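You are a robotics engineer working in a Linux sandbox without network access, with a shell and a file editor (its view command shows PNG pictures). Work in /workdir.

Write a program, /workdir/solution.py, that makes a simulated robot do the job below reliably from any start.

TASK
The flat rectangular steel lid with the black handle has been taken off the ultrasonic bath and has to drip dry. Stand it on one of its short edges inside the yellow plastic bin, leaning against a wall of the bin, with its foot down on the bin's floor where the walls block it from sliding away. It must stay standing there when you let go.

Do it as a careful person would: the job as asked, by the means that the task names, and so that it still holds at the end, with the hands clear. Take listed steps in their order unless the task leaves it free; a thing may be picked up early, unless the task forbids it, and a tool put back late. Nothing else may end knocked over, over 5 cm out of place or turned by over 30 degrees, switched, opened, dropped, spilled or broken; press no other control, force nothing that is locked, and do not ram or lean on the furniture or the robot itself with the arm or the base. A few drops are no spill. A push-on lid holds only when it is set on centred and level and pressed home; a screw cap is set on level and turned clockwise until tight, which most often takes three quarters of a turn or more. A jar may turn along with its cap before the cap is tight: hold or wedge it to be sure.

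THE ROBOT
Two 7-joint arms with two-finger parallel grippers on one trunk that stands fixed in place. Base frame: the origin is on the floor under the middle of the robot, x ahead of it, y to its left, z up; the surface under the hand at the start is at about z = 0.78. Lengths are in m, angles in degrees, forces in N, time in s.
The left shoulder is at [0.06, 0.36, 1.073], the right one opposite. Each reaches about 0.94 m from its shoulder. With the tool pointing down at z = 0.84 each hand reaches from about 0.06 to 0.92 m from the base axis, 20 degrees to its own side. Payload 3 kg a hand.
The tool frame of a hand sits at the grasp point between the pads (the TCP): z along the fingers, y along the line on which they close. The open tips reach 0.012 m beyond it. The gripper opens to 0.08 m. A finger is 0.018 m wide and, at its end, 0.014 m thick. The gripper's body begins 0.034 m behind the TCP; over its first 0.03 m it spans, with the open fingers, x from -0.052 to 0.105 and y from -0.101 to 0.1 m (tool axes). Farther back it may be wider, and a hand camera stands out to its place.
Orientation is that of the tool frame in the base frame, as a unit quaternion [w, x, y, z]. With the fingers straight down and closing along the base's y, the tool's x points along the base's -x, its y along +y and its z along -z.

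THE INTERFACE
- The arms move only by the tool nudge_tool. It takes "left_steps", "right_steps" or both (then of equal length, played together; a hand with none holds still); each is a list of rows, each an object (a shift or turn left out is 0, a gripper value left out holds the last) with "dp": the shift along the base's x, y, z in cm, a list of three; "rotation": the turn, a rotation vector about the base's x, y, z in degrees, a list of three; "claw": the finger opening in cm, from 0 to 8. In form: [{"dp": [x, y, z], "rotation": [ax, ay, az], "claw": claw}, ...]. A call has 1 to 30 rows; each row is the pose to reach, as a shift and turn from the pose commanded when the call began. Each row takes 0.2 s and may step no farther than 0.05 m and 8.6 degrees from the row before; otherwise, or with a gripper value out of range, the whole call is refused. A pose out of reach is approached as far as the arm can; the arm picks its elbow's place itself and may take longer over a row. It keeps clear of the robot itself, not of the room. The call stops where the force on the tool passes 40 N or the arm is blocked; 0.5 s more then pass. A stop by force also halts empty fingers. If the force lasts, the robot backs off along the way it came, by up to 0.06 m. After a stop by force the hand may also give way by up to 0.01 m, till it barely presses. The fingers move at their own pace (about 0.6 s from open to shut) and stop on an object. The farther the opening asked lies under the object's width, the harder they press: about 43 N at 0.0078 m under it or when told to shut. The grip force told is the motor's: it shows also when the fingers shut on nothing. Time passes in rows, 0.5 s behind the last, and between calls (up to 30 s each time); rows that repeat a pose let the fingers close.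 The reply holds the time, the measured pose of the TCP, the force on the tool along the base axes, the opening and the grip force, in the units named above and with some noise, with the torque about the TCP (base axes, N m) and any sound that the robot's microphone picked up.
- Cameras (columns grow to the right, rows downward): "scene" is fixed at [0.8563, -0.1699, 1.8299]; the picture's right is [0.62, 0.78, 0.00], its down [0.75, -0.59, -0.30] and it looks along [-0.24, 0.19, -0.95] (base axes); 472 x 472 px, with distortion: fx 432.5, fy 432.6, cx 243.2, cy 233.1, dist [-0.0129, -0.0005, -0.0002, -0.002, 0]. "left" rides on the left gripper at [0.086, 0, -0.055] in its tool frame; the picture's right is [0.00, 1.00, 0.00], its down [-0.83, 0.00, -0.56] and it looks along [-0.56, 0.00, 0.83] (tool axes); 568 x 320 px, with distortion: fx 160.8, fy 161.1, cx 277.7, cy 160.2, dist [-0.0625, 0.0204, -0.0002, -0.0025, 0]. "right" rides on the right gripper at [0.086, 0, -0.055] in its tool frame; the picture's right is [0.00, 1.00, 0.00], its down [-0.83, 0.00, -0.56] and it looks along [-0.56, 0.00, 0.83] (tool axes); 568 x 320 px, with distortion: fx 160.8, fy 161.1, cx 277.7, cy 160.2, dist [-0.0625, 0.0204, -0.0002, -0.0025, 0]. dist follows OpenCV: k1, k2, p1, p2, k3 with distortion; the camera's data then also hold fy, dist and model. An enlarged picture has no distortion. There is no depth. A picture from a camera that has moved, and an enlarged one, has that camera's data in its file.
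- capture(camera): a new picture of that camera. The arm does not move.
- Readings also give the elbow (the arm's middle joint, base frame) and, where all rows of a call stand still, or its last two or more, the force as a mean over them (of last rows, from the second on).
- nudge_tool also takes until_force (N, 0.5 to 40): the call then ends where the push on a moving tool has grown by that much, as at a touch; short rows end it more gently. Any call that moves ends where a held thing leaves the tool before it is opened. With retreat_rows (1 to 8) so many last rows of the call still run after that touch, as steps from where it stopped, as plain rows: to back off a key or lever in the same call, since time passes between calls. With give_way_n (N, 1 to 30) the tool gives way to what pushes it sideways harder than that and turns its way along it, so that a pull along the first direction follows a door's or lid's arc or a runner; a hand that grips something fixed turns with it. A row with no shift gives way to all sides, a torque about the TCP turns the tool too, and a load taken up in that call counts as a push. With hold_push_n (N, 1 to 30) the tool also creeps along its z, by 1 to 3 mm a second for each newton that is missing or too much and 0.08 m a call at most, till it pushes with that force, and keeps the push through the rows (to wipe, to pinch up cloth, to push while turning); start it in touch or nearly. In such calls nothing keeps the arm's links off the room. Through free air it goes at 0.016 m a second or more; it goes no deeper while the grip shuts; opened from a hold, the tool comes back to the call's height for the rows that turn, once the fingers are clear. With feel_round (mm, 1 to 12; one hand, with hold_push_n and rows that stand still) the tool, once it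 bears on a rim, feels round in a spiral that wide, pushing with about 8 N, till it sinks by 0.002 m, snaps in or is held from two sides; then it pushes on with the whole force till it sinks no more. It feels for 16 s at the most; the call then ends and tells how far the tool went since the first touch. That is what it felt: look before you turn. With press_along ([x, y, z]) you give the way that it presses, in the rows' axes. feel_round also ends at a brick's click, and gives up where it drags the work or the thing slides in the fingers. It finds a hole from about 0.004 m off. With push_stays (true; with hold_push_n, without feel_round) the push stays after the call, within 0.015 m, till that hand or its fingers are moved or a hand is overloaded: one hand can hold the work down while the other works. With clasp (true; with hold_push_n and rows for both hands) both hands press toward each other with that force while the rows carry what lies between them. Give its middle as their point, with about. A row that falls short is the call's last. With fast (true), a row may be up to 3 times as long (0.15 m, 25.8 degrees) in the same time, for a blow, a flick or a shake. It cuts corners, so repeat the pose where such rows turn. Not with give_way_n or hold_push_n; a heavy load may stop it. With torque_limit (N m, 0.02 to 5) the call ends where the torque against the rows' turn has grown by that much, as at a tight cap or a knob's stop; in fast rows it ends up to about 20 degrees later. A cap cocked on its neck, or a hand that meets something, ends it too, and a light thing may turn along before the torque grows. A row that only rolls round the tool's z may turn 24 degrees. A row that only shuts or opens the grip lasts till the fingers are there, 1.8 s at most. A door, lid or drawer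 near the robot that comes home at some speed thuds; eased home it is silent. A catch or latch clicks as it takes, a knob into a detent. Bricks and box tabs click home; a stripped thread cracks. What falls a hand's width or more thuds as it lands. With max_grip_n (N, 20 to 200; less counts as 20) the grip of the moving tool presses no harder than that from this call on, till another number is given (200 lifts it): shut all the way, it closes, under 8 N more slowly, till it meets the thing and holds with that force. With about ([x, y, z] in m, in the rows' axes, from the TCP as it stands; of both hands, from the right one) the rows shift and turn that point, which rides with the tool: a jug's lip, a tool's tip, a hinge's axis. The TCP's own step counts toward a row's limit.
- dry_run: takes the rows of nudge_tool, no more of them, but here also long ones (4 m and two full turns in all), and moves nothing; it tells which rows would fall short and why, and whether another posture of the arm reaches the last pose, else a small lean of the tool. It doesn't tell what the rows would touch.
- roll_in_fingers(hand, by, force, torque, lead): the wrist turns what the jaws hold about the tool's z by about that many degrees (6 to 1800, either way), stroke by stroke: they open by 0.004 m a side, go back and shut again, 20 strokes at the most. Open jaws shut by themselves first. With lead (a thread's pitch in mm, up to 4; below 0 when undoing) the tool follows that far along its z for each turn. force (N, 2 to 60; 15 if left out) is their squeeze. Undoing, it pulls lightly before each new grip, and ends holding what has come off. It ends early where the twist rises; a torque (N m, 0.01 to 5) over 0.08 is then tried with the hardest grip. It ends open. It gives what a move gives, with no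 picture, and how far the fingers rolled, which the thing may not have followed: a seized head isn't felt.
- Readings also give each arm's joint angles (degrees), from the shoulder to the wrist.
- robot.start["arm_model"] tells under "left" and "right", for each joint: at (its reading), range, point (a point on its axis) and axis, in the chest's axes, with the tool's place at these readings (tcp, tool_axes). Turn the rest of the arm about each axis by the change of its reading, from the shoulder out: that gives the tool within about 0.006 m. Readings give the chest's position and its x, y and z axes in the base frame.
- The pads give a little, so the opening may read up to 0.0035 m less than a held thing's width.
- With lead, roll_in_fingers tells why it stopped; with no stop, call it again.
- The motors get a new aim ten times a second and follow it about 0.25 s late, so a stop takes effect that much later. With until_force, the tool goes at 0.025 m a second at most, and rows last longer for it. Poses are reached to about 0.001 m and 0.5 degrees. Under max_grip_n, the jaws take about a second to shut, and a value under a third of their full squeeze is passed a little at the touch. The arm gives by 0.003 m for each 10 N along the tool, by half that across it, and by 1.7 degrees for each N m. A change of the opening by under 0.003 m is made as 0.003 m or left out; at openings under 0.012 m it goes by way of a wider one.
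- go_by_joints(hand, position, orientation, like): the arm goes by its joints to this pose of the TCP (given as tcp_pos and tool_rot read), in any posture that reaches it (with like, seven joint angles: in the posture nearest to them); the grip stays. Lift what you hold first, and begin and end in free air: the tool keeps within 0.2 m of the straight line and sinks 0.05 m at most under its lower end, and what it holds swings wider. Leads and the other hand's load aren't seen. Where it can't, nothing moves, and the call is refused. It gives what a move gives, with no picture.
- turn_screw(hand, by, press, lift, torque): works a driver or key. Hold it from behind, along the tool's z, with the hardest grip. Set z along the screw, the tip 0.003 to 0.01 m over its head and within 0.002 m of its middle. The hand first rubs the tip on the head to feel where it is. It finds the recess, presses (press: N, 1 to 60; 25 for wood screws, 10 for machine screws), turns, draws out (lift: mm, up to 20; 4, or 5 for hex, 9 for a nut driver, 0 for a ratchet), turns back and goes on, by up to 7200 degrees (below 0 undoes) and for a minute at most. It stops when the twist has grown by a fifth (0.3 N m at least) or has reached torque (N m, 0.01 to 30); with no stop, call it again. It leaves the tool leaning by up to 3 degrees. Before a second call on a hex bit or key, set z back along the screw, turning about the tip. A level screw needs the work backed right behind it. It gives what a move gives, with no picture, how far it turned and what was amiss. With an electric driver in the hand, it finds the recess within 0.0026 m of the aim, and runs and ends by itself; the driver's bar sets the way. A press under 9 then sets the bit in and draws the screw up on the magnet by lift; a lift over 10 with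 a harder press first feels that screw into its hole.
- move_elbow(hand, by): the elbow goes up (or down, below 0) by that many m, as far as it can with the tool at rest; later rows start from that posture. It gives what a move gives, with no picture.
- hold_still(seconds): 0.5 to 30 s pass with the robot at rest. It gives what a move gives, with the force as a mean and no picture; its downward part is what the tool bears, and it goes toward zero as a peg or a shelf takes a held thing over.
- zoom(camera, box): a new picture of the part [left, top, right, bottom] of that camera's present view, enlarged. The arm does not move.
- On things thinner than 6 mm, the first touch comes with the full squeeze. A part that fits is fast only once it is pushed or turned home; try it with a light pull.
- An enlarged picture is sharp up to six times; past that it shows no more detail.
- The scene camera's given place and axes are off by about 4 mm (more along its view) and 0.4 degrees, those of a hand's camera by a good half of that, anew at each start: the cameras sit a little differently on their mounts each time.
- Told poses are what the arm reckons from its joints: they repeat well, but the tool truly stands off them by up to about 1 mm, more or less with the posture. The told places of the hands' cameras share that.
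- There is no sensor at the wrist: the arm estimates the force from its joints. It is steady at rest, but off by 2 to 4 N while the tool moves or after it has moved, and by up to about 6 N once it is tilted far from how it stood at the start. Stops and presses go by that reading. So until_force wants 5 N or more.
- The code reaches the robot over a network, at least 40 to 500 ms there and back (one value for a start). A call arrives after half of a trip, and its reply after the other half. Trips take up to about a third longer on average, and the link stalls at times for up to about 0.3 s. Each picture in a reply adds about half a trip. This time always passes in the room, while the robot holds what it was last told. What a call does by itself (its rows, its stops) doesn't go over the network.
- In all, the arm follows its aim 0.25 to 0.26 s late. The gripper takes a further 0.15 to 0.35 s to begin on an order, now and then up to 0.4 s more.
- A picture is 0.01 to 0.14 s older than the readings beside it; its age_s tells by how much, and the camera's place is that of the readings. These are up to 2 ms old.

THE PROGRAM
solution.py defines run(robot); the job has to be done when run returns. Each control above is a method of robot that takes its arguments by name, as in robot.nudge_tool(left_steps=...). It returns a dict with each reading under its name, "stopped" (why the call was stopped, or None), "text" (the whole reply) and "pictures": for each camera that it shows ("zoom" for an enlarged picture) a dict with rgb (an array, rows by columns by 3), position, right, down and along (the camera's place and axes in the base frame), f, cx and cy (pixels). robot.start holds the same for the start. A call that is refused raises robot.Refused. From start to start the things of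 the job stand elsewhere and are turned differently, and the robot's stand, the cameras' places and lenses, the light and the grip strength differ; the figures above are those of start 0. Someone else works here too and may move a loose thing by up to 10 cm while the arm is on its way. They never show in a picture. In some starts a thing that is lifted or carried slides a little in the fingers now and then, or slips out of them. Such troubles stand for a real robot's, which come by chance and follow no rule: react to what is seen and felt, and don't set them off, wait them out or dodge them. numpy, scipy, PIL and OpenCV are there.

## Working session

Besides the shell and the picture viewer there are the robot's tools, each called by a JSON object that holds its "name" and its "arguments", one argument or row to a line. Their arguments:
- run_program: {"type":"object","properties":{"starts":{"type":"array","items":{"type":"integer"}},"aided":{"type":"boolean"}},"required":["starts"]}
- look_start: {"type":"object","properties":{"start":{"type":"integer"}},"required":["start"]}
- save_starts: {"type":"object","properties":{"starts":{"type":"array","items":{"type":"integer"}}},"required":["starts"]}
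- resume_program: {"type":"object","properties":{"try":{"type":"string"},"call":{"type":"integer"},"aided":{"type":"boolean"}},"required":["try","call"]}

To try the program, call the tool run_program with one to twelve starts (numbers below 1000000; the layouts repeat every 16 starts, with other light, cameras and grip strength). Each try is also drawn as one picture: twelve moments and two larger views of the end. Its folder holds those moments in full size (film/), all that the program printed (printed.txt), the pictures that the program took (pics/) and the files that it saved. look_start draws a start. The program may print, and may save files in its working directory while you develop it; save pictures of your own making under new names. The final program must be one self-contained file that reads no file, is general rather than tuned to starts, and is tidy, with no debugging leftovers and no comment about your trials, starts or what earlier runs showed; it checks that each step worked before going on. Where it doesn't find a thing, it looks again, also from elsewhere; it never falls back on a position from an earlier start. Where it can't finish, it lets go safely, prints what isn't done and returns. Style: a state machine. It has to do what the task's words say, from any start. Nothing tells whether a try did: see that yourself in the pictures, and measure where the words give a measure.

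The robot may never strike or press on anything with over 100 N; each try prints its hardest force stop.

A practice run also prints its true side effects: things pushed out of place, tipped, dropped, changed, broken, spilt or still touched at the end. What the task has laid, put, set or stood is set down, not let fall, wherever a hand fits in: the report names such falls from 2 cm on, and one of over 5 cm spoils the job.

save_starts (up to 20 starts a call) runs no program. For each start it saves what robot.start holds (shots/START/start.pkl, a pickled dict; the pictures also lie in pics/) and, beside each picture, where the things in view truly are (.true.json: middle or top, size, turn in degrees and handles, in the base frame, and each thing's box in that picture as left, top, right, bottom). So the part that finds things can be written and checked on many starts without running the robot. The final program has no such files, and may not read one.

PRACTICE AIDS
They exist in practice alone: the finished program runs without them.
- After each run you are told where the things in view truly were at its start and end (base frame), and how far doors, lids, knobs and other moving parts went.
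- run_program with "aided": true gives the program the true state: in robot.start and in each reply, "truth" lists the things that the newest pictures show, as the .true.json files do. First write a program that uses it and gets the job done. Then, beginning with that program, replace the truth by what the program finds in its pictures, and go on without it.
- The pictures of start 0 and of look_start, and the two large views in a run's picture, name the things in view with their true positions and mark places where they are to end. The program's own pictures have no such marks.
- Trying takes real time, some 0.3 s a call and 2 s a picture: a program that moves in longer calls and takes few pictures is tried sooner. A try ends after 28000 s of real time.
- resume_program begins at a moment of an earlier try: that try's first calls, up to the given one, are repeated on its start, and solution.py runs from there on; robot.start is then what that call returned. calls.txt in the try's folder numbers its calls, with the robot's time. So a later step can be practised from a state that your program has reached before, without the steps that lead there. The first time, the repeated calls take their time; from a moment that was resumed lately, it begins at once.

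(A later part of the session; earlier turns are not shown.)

```bash
cd /workdir; awk '/STATE choose/{p=1} p' runs/055_start2117/out.txt | grep -n "PLAN" | cut -c1-200; awk '/STATE carry/{p=1} p' runs/055_start2117/out.txt | cut -c1-190 | head -75
```

```text
2:  PLAN left cost 3.75 gripz [0.21, 0.0, -0.98] meet [0.7, 0.21, 0.99] yaw -40 pinch [0.112, -0.065] dir [-0.71, 0.71] edge 0.620 cpu 2.7
STATE carry
    #39 fit_bin slr 0.69 0.88/0.54 [0.867, -0.021, 0.78] hd 106 sl 0.0  ERR [1.6 1.1 0.5] -0.0
    #39 fit_bin slr 0.69 0.85/0.57 [0.857, -0.022, 0.78] hd -75 sl -0.0  ERR [-8.  -0.1  0.5] -0.5
  #40 nudge_tool t=56.2 right n=18 p=[0.806, -0.0223, 1.1711] F=[-1.0, 4.1, -2.9] w=0.006 g=22.0 q=[62, 41, -50, 75, 6, 37, 48]   
  #41 go_by_joints t=59.1 left n=0 p=[0.6165, 0.2785, 1.1297] F=[-2.4, 2.1, 0.7] w=0.0316 g=0.0 q=[-51, -16, 50, 128, 53, 50, -80] like [5, 2, -4, 0, -2, -2, 1] ey=0.293 
STATE lower
    #44 fit_held_lid slr 0.79 0.73/0.90/0.74 [0.878, -0.03, 1.055] hd -127 sl 82.6 slid [ 4.5 -0.3  5.7] [ 1.  -2.6 -1.1] ERR [ 6.4 -2.7 -5.2] -25.8
    #44 fit_bin slr 0.77 0.77/0.78 [0.865, -0.021, 0.78] hd 106 sl 0.0  ERR [0.5 1.1 0.5] -0.4
    #44 fit_bin slr 0.70 0.63/0.78 [0.859, -0.023, 0.78] hd -74 sl -0.0  ERR [-6.2 -0.9  0.5] -0.1
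  #45 nudge_tool t=62.0 right n=2 p=[0.8055, -0.023, 1.1771] F=[0.6, 2.1, -3.0] w=0.006 g=22.4 q=[60, 40, -49, 73, 7, 40, 47]   
    #48 fit_held_lid slr 0.79 0.75/0.81/0.80 [0.871, -0.026, 1.06] hd -94 sl 81.0 slid [-4.2 -0.4 -0.6] [-0.3  2.3  0.7] ERR [ 4.1 -2.1 -5.1] -4.5
    #48 fit_bin slr 0.80 0.82/0.78 [0.865, -0.021, 0.78] hd 106 sl -0.0  ERR [0.4 1.1 0.5] -0.4
    #48 fit_bin slr 0.71 0.64/0.78 [0.859, -0.023, 0.78] hd -74 sl -0.0  ERR [-6.3 -0.8  0.5] -0.2
  #49 nudge_tool t=69.7 right n=10 p=[0.8021, -0.0211, 1.0435] F=[-2.3, 1.7, -3.3] w=0.006 g=21.9 q=[63, 47, -48, 85, 6, 23, 52]   
STATE seat
    #52 fit_held_lid slr 0.80 0.79/0.88/0.75 [0.872, -0.028, 0.928] hd -127 sl 82.0 slid [ 6.1 -0.5 -0.6] [ 0.1 -2.8 -0.4] ERR [ 4.6 -2.7 -4.4] -26.8
    #52 fit_bin slr 0.78 0.79/0.77 [0.865, -0.021, 0.78] hd 106 sl -0.0  ERR [0.1 1.3 0.5] -0.2
    #52 fit_bin slr 0.72 0.65/0.78 [0.861, -0.022, 0.78] hd -74 sl -0.0  ERR [-3.9  0.1  0.5] 0.0
  #53 nudge_tool t=74.4 right n=11 p=[0.8407, -0.0041, 1.0397] F=[0.1, 1.0, -3.3] w=0.006 g=22.3 q=[56, 59, -49, 62, 10, 41, 67]   
    #56 fit_held_lid slr 0.85 0.78/0.85/0.91 [0.906, -0.019, 0.923] hd -124 sl 79.1 slid [ 0.5  0.1 -0.6] [ 0.2 -0.4  0.1] ERR [ 4.5 -3.5 -4.8] -20.3
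    #56 fit_bin slr 0.76 0.83/0.70 [0.865, -0.008, 0.78] hd 103 sl -0.0  ERR [0.6 0.2 0.5] 0.5
    #56 fit_bin slr 0.65 0.58/0.74 [0.857, -0.009, 0.78] hd -77 sl -0.0  ERR [-6.8 -1.3  0.5] 0.6
  #57 nudge_tool t=78.1 right n=5 p=[0.8543, 0.008, 1.0414] F=[-0.6, 0.2, -2.3] w=0.006 g=22.0 q=[47, 69, -48, 37, 10, 58, 70]   
STATE set_down
  #58 nudge_tool t=81.7 right n=17 p=[0.855, 0.0097, 1.0319] F=[0.6, 1.3, -4.0] w=0.006 g=21.8 q=[47, 70, -48, 37, 9, 57, 71]   stopped in row 13 (right hand): the force on the tool changed 
    #61 fit_held_lid slr 0.88 0.87/0.88/0.89 [0.917, -0.015, 0.914] hd -150 sl 81.1 slid [ 5.9 -0.  -0.6] [-0.  -3.4  0.1] ERR [ 4.3 -3.  -5. ] -41.7
    #61 fit_bin slr 0.77 0.82/0.73 [0.875, -0.006, 0.78] hd 100 sl -0.0  ERR [0.4 1.  0.5] -0.2
    #61 fit_bin slr 0.63 0.54/0.75 [0.868, -0.007, 0.78] hd -80 sl 0.0  ERR [-7.3  0.4  0.5] -0.3
STATE loosen
  #62 nudge_tool t=85.1 right n=2 p=[0.8552, 0.0086, 1.0318] F=[-1.6, -0.4, 0.1] w=0.01 g=0.5 q=[46, 70, -48, 35, 9, 58, 71]   
  #63 nudge_tool t=86.5 right n=2 p=[0.8552, 0.0086, 1.0316] F=[-1.7, -0.4, 0.0] w=0.014 g=0.1 q=[46, 70, -48, 35, 9, 58, 71]   
  #64 nudge_tool t=87.9 right n=2 p=[0.8552, 0.0085, 1.0317] F=[-1.6, -0.4, 0.1] w=0.0188 g=0.3 q=[46, 70, -48, 35, 9, 58, 71]   
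  #65 nudge_tool t=89.5 right n=2 p=[0.8552, 0.0085, 1.0316] F=[-1.6, -0.4, 0.1] w=0.028 g=0.3 q=[46, 70, -48, 35, 9, 58, 71]   
  #66 nudge_tool t=91.1 right n=2 p=[0.8552, 0.0084, 1.0316] F=[-1.7, -0.5, 0.2] w=0.055 g=0.5 q=[46, 70, -48, 35, 9, 58, 71]   
  #67 hold_still t=92.8   
    #70 fit_standing_lid slr 0.84 0.76/0.86/0.90 [0.908, -0.021, 0.906] hd -135 sl 76.3  ERR [ 4.3 -4.4 -6.3] -11.6
STATE take_up
The lid does not rest on the wall; it is seated again.
  #71 nudge_tool t=95.8 right n=2 p=[0.8552, 0.0084, 1.0316] F=[-1.7, -0.3, 0.0] w=0.028 g=0.0 q=[46, 70, -48, 35, 9, 58, 71]   
  #72 nudge_tool t=97.4 right n=2 p=[0.8552, 0.0084, 1.0316] F=[-1.6, -0.3, 0.1] w=0.0192 g=0.1 q=[46, 70, -48, 35, 9, 58, 71]   
  #73 nudge_tool t=98.7 right n=2 p=[0.8552, 0.0084, 1.0316] F=[-1.6, -0.4, 0.0] w=0.014 g=0.2 q=[46, 70, -48, 35, 9, 58, 71]   
  #74 nudge_tool t=100.3 right n=2 p=[0.8552, 0.0083, 1.0316] F=[-1.3, -0.8, -0.6] w=0.006 g=22.0 q=[46, 70, -48, 35, 9, 58, 71]   
  #75 nudge_tool t=101.7 right n=3 p=[0.8549, 0.0089, 1.0403] F=[0.1, 0.6, -3.5] w=0.006 g=21.5 q=[44, 71, -47, 32, 9, 60, 71]   
    #78 fit_held_lid slr 0.89 0.90/0.87/0.90 [0.913, -0.012, 0.918] hd -160 sl 80.2 slid [12.3  0.2 -1.1] [-0.4 -2.1  0.2] ERR [ 5.  -3.5 -4.6] -36.2
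    #78 fit_bin slr 0.79 0.84/0.74 [0.876, -0.006, 0.78] hd 100 sl -0.0  ERR [0.7 0.6 0.5] 0.6
    #78 fit_bin slr 0.63 0.53/0.75 [0.868, -0.007, 0.78] hd -80 sl 0.0  ERR [-6.9  0.1  0.5] 0.7
  #79 nudge_tool t=106.2 right n=11 p=[0.8326, -0.0104, 1.056] F=[0.3, 1.8, -3.2] w=0.006 g=22.1 q=[52, 53, -42, 64, 12, 43, 52]   
STATE seat
    #82 fit_held_lid slr 0.81 0.75/0.90/0.79 [0.881, -0.014, 0.929] hd -122 sl 82.8 slid [ 2.8  0.4 -1.6] [ 0.6 -1.2 -1. ] ERR [ 3.9 -3.4 -4.8] -42.7
    #82 fit_bin slr 0.80 0.81/0.78 [0.876, -0.006, 0.78] hd 100 sl -0.0  ERR [1.  0.8 0.5] 0.7
    #82 fit_bin slr 0.67 0.57/0.79 [0.871, -0.007, 0.78] hd -80 sl 0.0  ERR [-3.5  0.3  0.5] 0.8
  #83 nudge_tool t=111.1 right n=12 p=[0.8607, -0.0031, 1.0499] F=[-1.7, -0.5, -2.9] w=0.006 g=21.9 q=[41, 68, -42, 31, 12, 60, 69]   
Setback in seat: the right hand did not arrive: out of reach
STATE recover
  #84 hold_still t=112.9   
  #85 nudge_tool t=114.9 left n=6 p=[0.5901, 0.3083, 1.1872] F=[-1.5, 1.5, -0.6] w=0.0316 g=0.0 q=[-49, -23, 41, 126, 52, 62, -80]  ey=0.273 
  #86 go_by_joints t=117.6 left n=0 p=[0.5031, 0.3486, 1.1895] F=[0.9, -1.0, -0.3] w=0.0316 g=0.0 q=[-26, -23, 23, 123, 9, 79, -5] like [0, 0, 0, 0, 0, 0, 0] ey=0.308 
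  #87 nudge_tool t=119.0 right n=10 p=[0.8589, -0.0035, 1.0661] F=[0.6, 2.4, -3.3] w=0.006 g=22.0 q=[39, 69, -41, 26, 12, 64, 68]   
Setback in recover: the right hand did not arrive: out of reach
STATE recover
  #88 hold_still t=120.7   
  #89 nudge_tool t=122.2 right n=9 p=[0.8567, -0.0048, 1.0819] F=[-0.6, 2.2, -3.1] w=0.006 g=22.0 q=[39, 66, -36, 28, 6, 64, 69]   
Setback in recover: the right hand did not arrive: out of reach
STATE recover
  #90 hold_still t=124.0   
  #91 nudge_tool t=125.2 right n=8 p=[0.8557, -0.0048, 1.086] F=[1.5, 1.7, -3.2] w=0.006 g=22.2 q=[39, 64, -33, 30, 3, 63, 69]   
Setback in recover: the right hand did not arrive: out of reach
STATE recover
  #92 hold_still t=126.9   
  #93 nudge_tool t=128.3 right n=8 p=[0.8539, -0.0063, 1.1016] F=[1.1, 2.3, -2.4] w=0.006 g=22.6 q=[38, 65, -33, 27, 3, 65, 69]   
Setback in recover: the right hand did not arrive: out of reach
STATE recover
  #94 hold_still t=130.0   
  #95 nudge_tool t=131.2 right n=7 p=[0.8523, -0.007, 1.1062] F=[2.5, 3.2, -2.8] w=0.006 g=22.4 q=[38, 63, -32, 30, 2, 65, 69]   
Setback in recover: the right hand did not arrive: out of reach
```

```bash
cd /workdir; grep PLAN runs/055_start2118/out.txt | cut -c1-200; awk '/STATE lower/{p=1} p' runs/055_start2118/out.txt | cut -c1-170 | head -75
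```

```text
  PLAN left cost 2.49 gripz [-0.0, 0.0, -1.0] meet [0.65, 0.26, 0.99] yaw -140 pinch [0.112, 0.0] dir [-0.91, 0.41] edge 0.572 cpu 4.9
  PLAN left cost 2.49 gripz [-0.0, 0.0, -1.0] meet [0.66, 0.26, 0.99] yaw -140 pinch [0.112, 0.0] dir [-0.91, 0.41] edge 0.576 cpu 4.5
STATE lower
    #67 fit_held_lid slr 0.77 0.84/0.66/0.81 [0.744, 0.037, 1.055] hd -116 sl 83.0 slid [-3.4  0.5  3.5] [-0.9  1.  -0.8] ERR [ 1.  -3.4 -5.4] -9.7
    #67 fit_bin slr 0.82 0.81/0.83 [0.734, 0.049, 0.78] hd 107 sl -0.0  ERR [ 1.7 -1.4  0.5] -0.3
    #67 fit_bin slr 0.78 0.75/0.82 [0.727, 0.046, 0.78] hd -73 sl 0.0  ERR [-5.4 -3.7  0.5] -0.5
  #68 nudge_tool t=93.3 right n=2 p=[0.7383, 0.027, 1.1743] F=[-1.2, -3.2, -3.5] w=0.0058 g=24.2 q=[3, 38, 47, 66, -44, 68, -113]   
    #71 fit_held_lid slr 0.80 0.81/0.77/0.83 [0.741, 0.043, 1.06] hd -105 sl 81.7 slid [ 1.   0.4 -0.8] [ 0.1 -0.2 -0.2] ERR [ 0.8 -3.5 -4.3] -5.2
    #71 fit_bin slr 0.81 0.80/0.82 [0.734, 0.049, 0.78] hd 107 sl -0.0  ERR [ 1.6 -1.   0.5] -0.3
    #71 fit_bin slr 0.79 0.76/0.82 [0.727, 0.047, 0.78] hd -74 sl 0.0  ERR [-5.5 -3.5  0.5] -0.5
  #72 nudge_tool t=100.8 right n=10 p=[0.7372, 0.028, 1.0425] F=[-1.6, -2.7, -3.3] w=0.0058 g=23.7 q=[0, 41, 44, 80, -50, 53, -104]   
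STATE seat
    #75 fit_held_lid slr 0.76 0.71/0.73/0.84 [0.741, 0.043, 0.928] hd -108 sl 81.9 slid [-0.1  0.4 -0.2] [ 0.   0.2 -0.3] ERR [ 1.  -4.5 -4.1] -7.8
    #75 fit_bin slr 0.84 0.85/0.83 [0.733, 0.048, 0.78] hd 107 sl -0.0  ERR [ 1.2 -1.6  0.5] -0.4
    #75 fit_bin slr 0.72 0.64/0.80 [0.724, 0.046, 0.78] hd -73 sl 0.0  ERR [-8.3 -4.3  0.5] -0.5
  #76 nudge_tool t=105.2 right n=11 p=[0.7639, 0.033, 1.0361] F=[-0.8, -1.3, -2.8] w=0.0058 g=24.0 q=[7, 46, 38, 70, -51, 58, -92]   
    #79 fit_held_lid slr 0.74 0.75/0.70/0.78 [0.775, 0.049, 0.924] hd -123 sl 79.6 slid [ 1.9  0.2 -0.5] [-0.3  0.5  0.1] ERR [ 2.  -4.6 -3.2] -8.2
    #79 fit_bin slr 0.83 0.84/0.82 [0.738, 0.055, 0.78] hd 105 sl -0.0  ERR [ 1.5 -3.1  0.5] -0.5
    #79 fit_bin slr 0.71 0.62/0.80 [0.728, 0.052, 0.78] hd -76 sl 0.0  ERR [-7.9 -5.5  0.5] -0.6
  #80 nudge_tool t=108.1 right n=3 p=[0.7709, 0.0382, 1.0357] F=[-2.8, -1.8, -2.6] w=0.0058 g=24.1 q=[10, 49, 37, 63, -50, 63, -92]   
STATE set_down
  #81 nudge_tool t=111.5 right n=17 p=[0.7704, 0.0383, 1.0254] F=[-1.7, -3.4, -0.5] w=0.0058 g=23.8 q=[10, 49, 37, 65, -51, 61, -91]   stopped in row 13 (right hand): the
    #84 fit_held_lid slr 0.74 0.75/0.69/0.78 [0.781, 0.052, 0.913] hd -123 sl 80.3 slid [1.3 0.  0.5] [ 0.3 -0.3  0.1] ERR [ 2.1 -5.4 -3.2] -6.9
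    #84 fit_bin slr 0.83 0.87/0.79 [0.743, 0.06, 0.78] hd 101 sl -0.0  ERR [ 1.2 -2.2  0.5] -0.6
    #84 fit_bin slr 0.72 0.65/0.80 [0.733, 0.058, 0.78] hd -79 sl 0.0  ERR [-8.5 -4.2  0.5] -0.5
STATE loosen
  #85 nudge_tool t=114.2 right n=2 p=[0.7718, 0.0378, 1.0253] F=[-0.9, -3.0, -0.8] w=0.0099 g=0.3 q=[10, 50, 37, 64, -51, 62, -92]   
  #86 nudge_tool t=115.7 right n=2 p=[0.7717, 0.0379, 1.0253] F=[-0.9, -3.0, -1.2] w=0.0139 g=0.6 q=[10, 50, 37, 64, -51, 62, -92]   
  #87 nudge_tool t=117.0 right n=2 p=[0.7717, 0.0378, 1.0253] F=[-1.0, -3.2, -1.1] w=0.019 g=0.1 q=[10, 50, 37, 64, -51, 62, -92]   
  #88 nudge_tool t=118.6 right n=2 p=[0.7717, 0.0378, 1.0253] F=[-0.8, -3.2, -1.1] w=0.0279 g=0.2 q=[10, 50, 37, 64, -51, 62, -92]   
  #89 nudge_tool t=120.1 right n=2 p=[0.772, 0.0387, 1.0252] F=[-1.3, -3.2, -0.9] w=0.0551 g=0.5 q=[10, 50, 37, 63, -51, 62, -92]   
  #90 hold_still t=121.8   
    #93 fit_standing_lid slr 0.75 0.67/0.73/0.84 [0.768, 0.05, 0.906] hd -116 sl 74.1  ERR [-0.2 -2.  -4.6] 3.9
STATE take_up
The lid does not rest on the wall; it is seated again.
  #94 nudge_tool t=124.7 right n=2 p=[0.772, 0.0387, 1.0253] F=[-1.3, -2.9, -0.8] w=0.0282 g=0.5 q=[10, 50, 37, 63, -51, 62, -92]   
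  #95 nudge_tool t=126.2 right n=2 p=[0.772, 0.0387, 1.0253] F=[-1.1, -3.1, -0.7] w=0.019 g=0.3 q=[10, 50, 37, 63, -51, 62, -92]   
  #96 nudge_tool t=127.7 right n=2 p=[0.772, 0.0387, 1.0253] F=[-1.0, -3.1, -0.7] w=0.0143 g=0.3 q=[10, 50, 37, 63, -51, 62, -92]   
  #97 nudge_tool t=129.3 right n=2 p=[0.7722, 0.0383, 1.0259] F=[-1.5, -2.9, 0.6] w=0.0058 g=24.2 q=[11, 50, 37, 63, -51, 62, -92]   
  #98 nudge_tool t=130.6 right n=3 p=[0.7715, 0.0379, 1.034] F=[-2.7, -1.6, -2.9] w=0.0058 g=24.1 q=[10, 49, 37, 63, -50, 63, -92]   
    #101 fit_held_lid slr 0.78 0.81/0.74/0.80 [0.777, 0.055, 0.918] hd -136 sl 80.5 slid [-10.6   0.   -1.3] [0.3 2.4 0.1] ERR [ 2.2 -5.7 -3.6] -11.2
    #101 fit_bin slr 0.83 0.87/0.79 [0.743, 0.06, 0.78] hd 101 sl -0.0  ERR [ 1.4 -2.2  0.5] -0.9
    #101 fit_bin slr 0.74 0.68/0.80 [0.734, 0.058, 0.78] hd -79 sl 0.0  ERR [-8.1 -4.1  0.5] -0.7
  #102 nudge_tool t=134.6 right n=9 p=[0.7532, 0.0368, 1.0439] F=[-1.6, -3.0, -3.2] w=0.0058 g=24.2 q=[5, 46, 41, 70, -47, 60, -103]   
STATE seat
    #105 fit_held_lid slr 0.77 0.74/0.76/0.80 [0.749, 0.054, 0.928] hd -110 sl 81.9 slid [-1.   0.2  0.1] [-0.3 -0.  -0.2] ERR [ 1.1 -5.1 -4.4] -9.1
    #105 fit_bin slr 0.83 0.83/0.84 [0.743, 0.061, 0.78] hd 101 sl -0.0  ERR [ 1.1 -1.3  0.5] -0.8
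    #105 fit_bin slr 0.76 0.69/0.83 [0.734, 0.059, 0.78] hd -79 sl 0.0  ERR [-8.2 -3.1  0.5] -0.5
  #106 nudge_tool t=139.0 right n=11 p=[0.778, 0.0377, 1.0371] F=[-2.7, -3.3, -3.1] w=0.0058 g=24.0 q=[11, 51, 36, 60, -48, 64, -91]   
    #109 fit_held_lid slr 0.81 0.76/0.83/0.82 [0.784, 0.056, 0.922] hd -143 sl 79.9 slid [-2.   0.1 -1.9] [-0.9  2.8  0.8] ERR [ 2.  -7.2 -3.7] -22.9
    #109 fit_bin slr 0.82 0.82/0.83 [0.746, 0.069, 0.78] hd 99 sl 0.0  ERR [ 0.3 -2.2  0.5] -0.2
    #109 fit_bin slr 0.75 0.66/0.86 [0.737, 0.068, 0.78] hd -81 sl -0.0  ERR [-8.8 -3.4  0.5] -0.1
  #110 nudge_tool t=142.0 right n=4 p=[0.7893, 0.0309, 1.0375] F=[-1.3, -2.5, -2.8] w=0.0058 g=24.2 q=[11, 53, 37, 55, -46, 65, -93]   
STATE set_down
  #111 nudge_tool t=145.4 right n=17 p=[0.7895, 0.0305, 1.0285] F=[-1.2, -2.9, -1.3] w=0.0058 g=24.0 q=[11, 53, 36, 56, -46, 64, -92]   stopped in row 13 (right hand): th
    #114 fit_held_lid slr 0.77 0.74/0.78/0.79 [0.792, 0.053, 0.914] hd -128 sl 79.6 slid [ 0.1 -0.4 -0. ] [-0.1 -0.3 -0.2] ERR [ 2.1 -7.  -4.3] -18.3
    #114 fit_bin slr 0.82 0.84/0.81 [0.755, 0.071, 0.78] hd 94 sl 0.0  ERR [ 1.2 -2.   0.5] 0.3
    #114 fit_bin slr 0.74 0.68/0.81 [0.748, 0.07, 0.78] hd -86 sl -0.0  ERR [-6.5 -2.6  0.5] 0.2
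STATE loosen
  #115 nudge_tool t=148.1 right n=2 p=[0.7897, 0.0306, 1.0273] F=[-2.1, -3.3, -1.9] w=0.0099 g=0.2 q=[12, 54, 36, 56, -46, 65, -93]   
  #116 nudge_tool t=149.4 right n=2 p=[0.7896, 0.0306, 1.0274] F=[-2.2, -3.2, -1.9] w=0.0139 g=0.2 q=[12, 54, 36, 56, -46, 65, -93]   
  #117 nudge_tool t=150.8 right n=2 p=[0.7896, 0.0306, 1.0274] F=[-2.1, -3.2, -1.7] w=0.019 g=0.6 q=[12, 54, 36, 56, -46, 65, -93]   
  #118 nudge_tool t=152.1 right n=2 p=[0.7896, 0.0306, 1.0274] F=[-1.9, -3.2, -1.8] w=0.0279 g=0.4 q=[12, 54, 36, 56, -46, 65, -93]   
  #119 nudge_tool t=153.6 right n=2 p=[0.7896, 0.0306, 1.0273] F=[-1.9, -3.5, -1.9] w=0.0551 g=0.7 q=[12, 54, 36, 56, -46, 65, -93]   
  #120 hold_still t=155.3   
    #123 fit_standing_lid slr 0.71 0.63/0.74/0.79 [0.776, 0.053, 0.904] hd -126 sl 73.0  ERR [ 0.7 -5.3 -5.2] -1.0
STATE release
  #124 go_by_joints t=159.4 left n=0 p=[0.5032, 0.3482, 1.1892] F=[0.1, -1.0, -0.2] w=0.0316 g=0.1 q=[-26, -23, 23, 123, 9, 79, -5] like [0, 0, 0, 0, 0, 0, 0] ey=0.308 
  #125 nudge_tool t=161.4 right n=6 p=[0.7642, 0.0335, 1.0933] F=[-0.5, -2.3, -2.3] w=0.0551 g=0.2 q=[10, 46, 38, 59, -44, 69, -93]   
  #126 nudge_tool t=162.7 right n=3 p=[0.7637, 0.0334, 1.1295] F=[-1.4, -3.0, -1.1] w=0.0551 g=0.0 q=[13, 47, 38, 52, -42, 74, -95]   
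  #127 go_by_joints t=166.0 right n=0 p=[0.4979, -0.2795, 1.1627] F=[0.0, -0.2, -0.7] w=0.0551 g=0.0 q=[6, -20, 4, 126, 1, 75, 9] like [0, 0, 0, 0, 0, 0, 0]  
STATE check
  #128 hold_still t=168.8   
    #131 fit_standing_lid slr 0.35 0.39/0.20/0.52 [0.795, 0.061, 0.912] hd -130 sl 74.7  ERR [28.1 20.6 33.3] -44.9
    #131 fit_bin slr 0.74 0.85/0.64 [0.755, 0.069, 0.78] hd 95 sl 0.0  ERR [ 1.2 -3.6  0.5] -0.2
STATE survey
    #134 fit_bin slr 0.80 0.88/0.73 [0.756, 0.069, 0.78] hd 95 sl 0.0  ERR [ 1.7 -3.8  0.5] -0.4
```

```bash
cd /workdir; cat dev/t_feet3.py; cat dev/t_jumps.py; ls runs | awk -F_ '{print $1}' | uniq -c | tail -16
```

```text
import sys,re; sys.path.insert(0,'dev')
from t_feet import *
for d in sorted(sum([glob.glob('/workdir/runs/'+a) for a in sys.argv[1:]],[])):
    C=pickle.load(open(d+'/cases.pkl','rb'))
    rows=[];b=None;b0=None
    for i,c in enumerate(C):
        if c['name'] in('fit_held_lid','fit_standing_lid'):
            nb=[k for k in C[i+1:i+2] if k['name']=='fit_bin' and k['n']==c['n']]
            if nb: b=nb[0]['pose']; b0=b if b0 is None else b0
            if b is not None and c['pose'][2,3]<.935:
                m=re.search(r'corner (\S+) skew (\S+) slope (\S+) sidegap (\S+) z (\S+) endgap (\S+) z (\S+)',describe(c['pose'],b))
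                if float(m[2])>36: rows.append(f"{c['name'][4]} {m[2]}/{m[3]} g{float(m[4]):.0f},{float(m[6]):.0f} r{float(m[5])-float(m[7]):.0f}")
    if b is not None: print(d[24:],m[1],' | '.join(rows),'bin %.0fmm %.0f'%(1000*apart(b0,b)[0],apart(b0,b)[1]))
import re,glob,sys,numpy as np
n=0
for d in sorted(sum([glob.glob('/workdir/runs/'+a) for a in sys.argv[1:]],[])):
    try: t=open(d+'/out.txt').read()
    except Exception: continue
    st=None; row=[]; big=False
    for l in t.split('\n'):
        if l.startswith('STATE'): st=l.split()[1]
        m=re.search(r'#(\d+) fit_held_lid \w+ ([\d.]+) (\S+) .*slid \[([^\]]*)\] \[([^\]]*)\]',l)
        if m:
            a=np.array(m[4].split(),float); r=np.array(m[5].split(),float); n+=1
            f=np.hypot(a[0],a[2])>6 or abs(r[1])>2.5
            row.append(f"{st[:3]}#{m[1]}:{m[2]}/{m[3].count('/')+1}"+(f"[{a[0]:.0f},{a[2]:.0f},{r[1]:.0f}deg]" if f else '')); big|=f and st not in('hand_over',)
    if big: print(d[14:],*row)
print(n)
      1 040
     12 041
     12 042
      1 043
      1 044
      1 045
      1 046
      1 047
      1 048
      1 049
      1 050
     12 051
     12 052
      4 053
     12 054
      2 055
```

```bash
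cd /workdir; cat dev/t_feet.py | head -40; python3 dev/t_feet3.py '051*' '052*' '055*'
```

```text
import sys,pickle,glob,numpy as np
exec(''.join(open(f).read() for f in sorted(glob.glob('/workdir/src/*.py'))))
np.set_printoptions(precision=1,suppress=True,linewidth=200)
def describe(lid,b):
    L=inverse(b)@lid
    feet=apply(L,np.array([[-1,1,-1],[-1,-1,-1]])*LID_HALF)
    c=corner_faced(lid,b)
    side=feet[np.argmax(feet[:,0]*c[0])]; end=feet[np.argmax(feet[:,1]*c[1])]
    skew=np.degrees(np.arctan2(abs(L[0,1]),abs(L[1,1])))
    nslope=np.degrees(np.arccos(abs(L[2,2])))
    # the edge that leans on the far long wall
    top=end+L[:3,0]*(BIN_HEIGHT-end[2])/L[2,0]
    return f"corner {c[0]:+d}{c[1]:+d} skew {skew:.1f} slope {nslope:.1f} sidegap {1000*(BIN_INSIDE[0]-side[0]*c[0]):.1f} z {1000*side[2]:.1f} endgap {1000*(BIN_INSIDE[1]-end[1]*c[1]):.1f} z {1000*end[2]:.1f} endx {1000*end[0]*c[0]:.1f} rimgap {1000*(BIN_INSIDE[0]+top[0]*c[0]):.1f} rimy {1000*top[1]*c[1]:.1f}"
if __name__=='__main__':
  for d in sorted(glob.glob('/workdir/runs/'+sys.argv[1])):
    C=pickle.load(open(d+'/cases.pkl','rb')); print(d)
    b=None
    for i,c in enumerate(C):
        if c['name'] in('fit_held_lid','fit_standing_lid'):
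            nb=[k for k in C[i+1:i+2] if k['name']=='fit_bin' and k['n']==c['n']]
            if nb: b=nb[0]['pose']
            if b is not None and c['pose'][2,3]<0.96: print(c['n'],c['name'][4:8],describe(c['pose'],b),np.round(1000*b[:2,3]),f'{heading(b):.1f}')
    if len(sys.argv)>2:
        for c in C:
            if c['name']!='fit_bin' and c['T']: 
                l,b=c['T']['bath lid'],c['T']['parts bin']; print('  true',c['n'],l['centre'],l['yaw'],l['tilt'],l['foot_top_z'],'bin',b['centre'][:2],b['yaw'])
084 -1+1 h 46.3/79.0 g8,4 r-0 | h 45.2/78.2 g7,3 r-1 | s 44.8/78.0 g7,3 r-1 | s 44.5/77.9 g7,3 r-0 bin 12mm 4
085 +1-1 h 47.0/79.1 g8,4 r-1 | h 44.5/77.8 g7,5 r0 | s 43.9/77.4 g10,1 r-1 | s 44.4/77.5 g6,5 r-0 bin 10mm 3
086 +1-1 h 47.2/78.6 g5,4 r0 | h 45.7/78.5 g6,4 r0 | s 45.0/79.0 g7,4 r2 | s 46.1/79.2 g5,5 r2 bin 9mm 2
087 +1-1 h 43.6/78.6 g11,3 r4 | h 46.5/81.2 g14,1 r-3 | s 46.2/80.0 g13,1 r-4 | s 47.0/80.4 g5,4 r1 bin 13mm 5
088 +1-1 h 46.5/78.8 g7,4 r1 | h 45.9/78.9 g7,6 r0 | s 46.2/78.4 g6,7 r0 | s 45.0/79.1 g8,6 r-1 bin 12mm 2
089 -1-1 h 47.5/76.9 g-11,15 r3 | h 49.0/81.6 g18,3 r-22 | s 44.2/78.6 g7,9 r4 | s 43.8/79.6 g6,9 r3 bin 16mm 0
090 -1-1 h 47.5/78.8 g4,4 r-1 | h 46.5/78.3 g3,4 r-1 | s 46.6/78.7 g2,8 r1 | s 46.1/79.0 g2,5 r0 bin 9mm 1
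091 -1-1 h 47.8/78.6 g4,9 r-2 | h 45.3/78.5 g5,10 r1 | s 45.2/78.5 g5,10 r2 | s 45.2/78.8 g5,8 r2 bin 18mm 1
092 +1-1 h 45.9/79.6 g9,5 r-1 | h 44.3/78.5 g7,5 r-1 | s 43.8/77.6 g6,6 r0 | s 44.5/77.0 g6,2 r0 bin 8mm 5
093 +1-1 h 47.8/78.9 g5,5 r0 | h 47.1/78.1 g3,7 r0 | s 46.1/78.3 g4,7 r2 | s 46.0/78.1 g5,4 r0 bin 7mm 0
094 +1-1 h 46.9/79.1 g3,4 r-1 | h 45.1/78.1 g2,4 r-1 | s 44.8/78.1 g3,4 r-0 | s 45.7/78.1 g7,5 r-0 bin 8mm 1
095 +1+1 h 45.9/79.0 g10,6 r0 | h 44.9/78.6 g11,6 r-1 | s 44.4/77.9 g10,4 r-2 | s 44.1/76.7 g5,1 r-1 bin 16mm 4
096 +1+1 h 46.9/79.0 g10,9 r-2 | h 45.7/79.8 g13,8 r-3 | s 45.5/78.1 g6,3 r-2 | s 44.5/77.9 g7,5 r-1 bin 17mm 3
097 +1+1 h 47.7/79.4 g6,4 r-1 | h 47.2/78.6 g6,5 r-0 | s 47.0/78.6 g6,5 r1 | s 45.8/79.3 g7,7 r-0 bin 12mm 1
098 -1-1 h 46.3/79.6 g11,5 r1 | h 45.8/79.5 g10,6 r-0 | s 45.7/79.5 g10,5 r0 | s 45.6/80.6 g10,8 r-0 bin 12mm 177
099 +1-1 h 47.6/79.6 g9,3 r-0 | h 46.0/78.2 g8,4 r0 | s 45.6/78.0 g10,2 r-1 | s 45.3/77.8 g7,2 r0 bin 10mm 1
100 -1+1 h 47.6/79.3 g9,3 r-4 | h 45.5/78.2 g8,1 r-2 | s 44.9/77.8 g8,2 r-1 | s 44.9/77.6 g7,4 r-1 bin 10mm 2
101 +1-1 h 47.3/79.5 g9,3 r-0 | h 46.0/79.0 g10,2 r0 | s 45.7/78.8 g11,1 r-0 | s 46.1/78.9 g7,5 r0 bin 8mm 179
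102 +1-1 h 46.9/79.5 g6,5 r-0 | h 45.7/78.9 g6,5 r-1 | s 45.5/78.7 g7,5 r-0 | s 45.6/78.2 g5,4 r0 bin 10mm 2
103 +1-1 h 46.3/79.9 g15,-0 r0 | h 45.4/79.7 g15,-0 r-2 | s 44.7/78.1 g13,0 r-4 | s 45.1/78.3 g8,0 r-1 bin 8mm 3
104 +1-1 h 46.6/79.5 g4,5 r2 | h 45.9/79.3 g4,6 r1 | s 48.9/78.0 g-1,9 r3 | s 45.5/80.4 g8,8 r-1 bin 7mm 2
105 -1-1 h 48.0/79.3 g3,6 r-2 | h 45.5/78.7 g4,7 r0 | s 44.6/77.3 g4,7 r-0 | s 44.4/77.6 g5,5 r-1 bin 11mm 2
106 -1-1 h 48.1/79.2 g4,4 r-1 | h 47.3/78.9 g5,4 r-0 | s 46.7/79.1 g5,5 r1 | s 46.6/79.5 g3,9 r2 bin 11mm 0
107 -1-1 h 47.7/79.2 g2,9 r1 | h 47.0/79.1 g4,9 r-2 | s 45.9/79.4 g6,7 r-0 | s 46.2/79.5 g3,10 r2 bin 15mm 0
117 +1-1 h 44.3/79.1 g18,-2 r-1 | h 45.8/81.9 g22,-3 r-10 | s 43.4/76.6 g17,-2 r-8 | h 45.9/81.9 g20,-2 r-16 bin 18mm 6
118 +1+1 h 45.4/79.6 g12,3 r-1 | h 44.3/80.3 g13,2 r0 | s 40.3/74.1 g5,6 r2 | h 44.5/80.7 g14,3 r-6 | h 46.3/80.3 g20,1 r-8 | h 43.0/79.6 g19,1 r0 | s 38.4/73.0 g12,4 r-2 | s 37.0/74.8 g10,-16 r-6 bin 30mm 12
```

```bash
cd /workdir; grep -l "ERR" runs/*/out.txt | awk -F/ '{print $2}' | cut -c1-3 | uniq -c | tr '\n' ' '; echo; python3 dev/t_feet.py '055_start2117' t | cut -c1-170; cat dev/cases.py | head -50
```

```text
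      8 011       2 012      12 013       6 014       5 015       6 016      10 017       4 018       4 022       4 023       8 024       8 027       8 028       4 029      12 030      10 032       1 033       1 046       1 047       1 049       1 050       2 055 
/workdir/runs/055_start2117
52 held corner +1-1 skew 33.2 slope 82.4 sidegap 24.8 z 13.9 endgap 24.2 z 21.8 endx -45.8 rimgap 16.3 rimy 76.3 [865. -21.] 105.8
56 held corner +1-1 skew 44.3 slope 79.1 sidegap 17.5 z 12.9 endgap -2.2 z 14.3 endx -63.7 rimgap -7.3 rimy 98.6 [865.  -8.] 102.5
61 held corner +1-1 skew 45.8 slope 81.9 sidegap 21.9 z -0.9 endgap -2.8 z 9.6 endx -71.2 rimgap -6.4 rimy 97.9 [875.  -6.] 99.8
70 stan corner +1-1 skew 43.4 slope 76.6 sidegap 17.2 z -6.1 endgap -1.6 z 1.8 endx -61.5 rimgap -8.0 rimy 89.2 [875.  -6.] 99.8
78 held corner +1-1 skew 45.9 slope 81.9 sidegap 20.4 z 0.1 endgap -1.8 z 16.3 endx -69.5 rimgap -1.9 rimy 95.2 [876.  -6.] 99.6
82 held corner +1-1 skew 32.6 slope 82.9 sidegap 24.3 z 16.7 endgap 28.4 z 19.9 endx -43.9 rimgap 17.2 rimy 74.9 [876.  -6.] 99.7
  true 5 [0.766, 0.263, 0.796] -26.0 0 [0.78, 0.811] bin [0.865, -0.022] 106.0
  true 8 [0.766, 0.263, 0.796] -26.0 0 [0.78, 0.811] bin [0.865, -0.022] 106.0
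  true 13 [0.766, 0.263, 0.796] -26.0 0 [0.78, 0.811] bin [0.865, -0.022] 106.0
  true 18 [0.766, 0.263, 0.796] -26.0 0 [0.78, 0.811] bin [0.865, -0.022] 106.0
  true 25 [0.696, 0.213, 1.004] -40.0 30 [0.926, 1.083] bin [0.865, -0.022] 106.0
  true 29 [0.696, 0.213, 1.004] -40.0 30 [0.926, 1.083] bin [0.865, -0.022] 106.0
  true 44 [0.875, -0.015, 1.062] -101.0 81 [0.929, 1.195] bin [0.865, -0.022] 106.0
  true 48 [0.871, -0.012, 1.067] -89.0 80 [0.93, 1.203] bin [0.865, -0.022] 106.0
  true 52 [0.871, -0.013, 0.934] -100.0 81 [0.801, 1.068] bin [0.865, -0.022] 106.0
  true 56 [0.908, -0.005, 0.93] -104.0 78 [0.793, 1.066] bin [0.864, -0.008] 102.0
  true 61 [0.92, -0.002, 0.921] -108.0 81 [0.786, 1.057] bin [0.875, -0.007] 100.0
  true 70 [0.91, -0.006, 0.915] -123.0 76 [0.784, 1.046] bin [0.875, -0.007] 99.0
  true 78 [0.915, 0.002, 0.924] -124.0 81 [0.792, 1.057] bin [0.875, -0.007] 99.0
  true 82 [0.882, 0.001, 0.935] -79.0 81 [0.796, 1.075] bin [0.875, -0.007] 99.0
import sys; sys.path.insert(0,'/workdir/dev')
from draw import *
def cases(pattern,names=None):
    for d in sorted(glob.glob('/workdir/runs/'+pattern)):
        if not os.path.exists(d+'/cases.pkl'): continue
        L=pickle.load(open(d+'/log.pkl','rb'))
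        for c in pickle.load(open(d+'/cases.pkl','rb')):
            if names and c['name'] not in names: continue
            c['run']=d.split('/')[-1]; c['pics']=[next(iter(L[i][2]['pictures'].values())) if i else L[0][2]['pictures'][cam] for cam,i,_,_ in c['views']]
            c['zoom']=any(L[i][0]=='zoom' for _,i,_,_ in c['views'])
            c['V']=lambda c=c:[View(cam,p,b,Mount(*m)) for (cam,i,b,m),p in zip(c['views'],c['pics'])]
            yield c
def show(c,pose=None):
    t=[]
    for v,p in zip(c['V'](),c['pics']):
        P=c['pose'] if pose is None else pose
        E=bin_edges(v,P,c['args'][1] if len(c['args'])>1 else None) if c['name']=='fit_bin' else lid_edges(v,P,c['args'][-1])
        t.append(overlay(p,v,[(E,(255,0,0))],k=1.2,label=f"{c['run']} #{c['n']}"))
    return t
if __name__=='__main__':
    t=[]
    for a in sys.argv[1:]:
        r,n,name=a.split(':')
        c=[c for c in cases('*'+r) if c['n']==int(n) and name in c['name']][-1]; s=show(c); t+=s+[s[0]*0]*(3-len(s))
    sheet(t,3)
```

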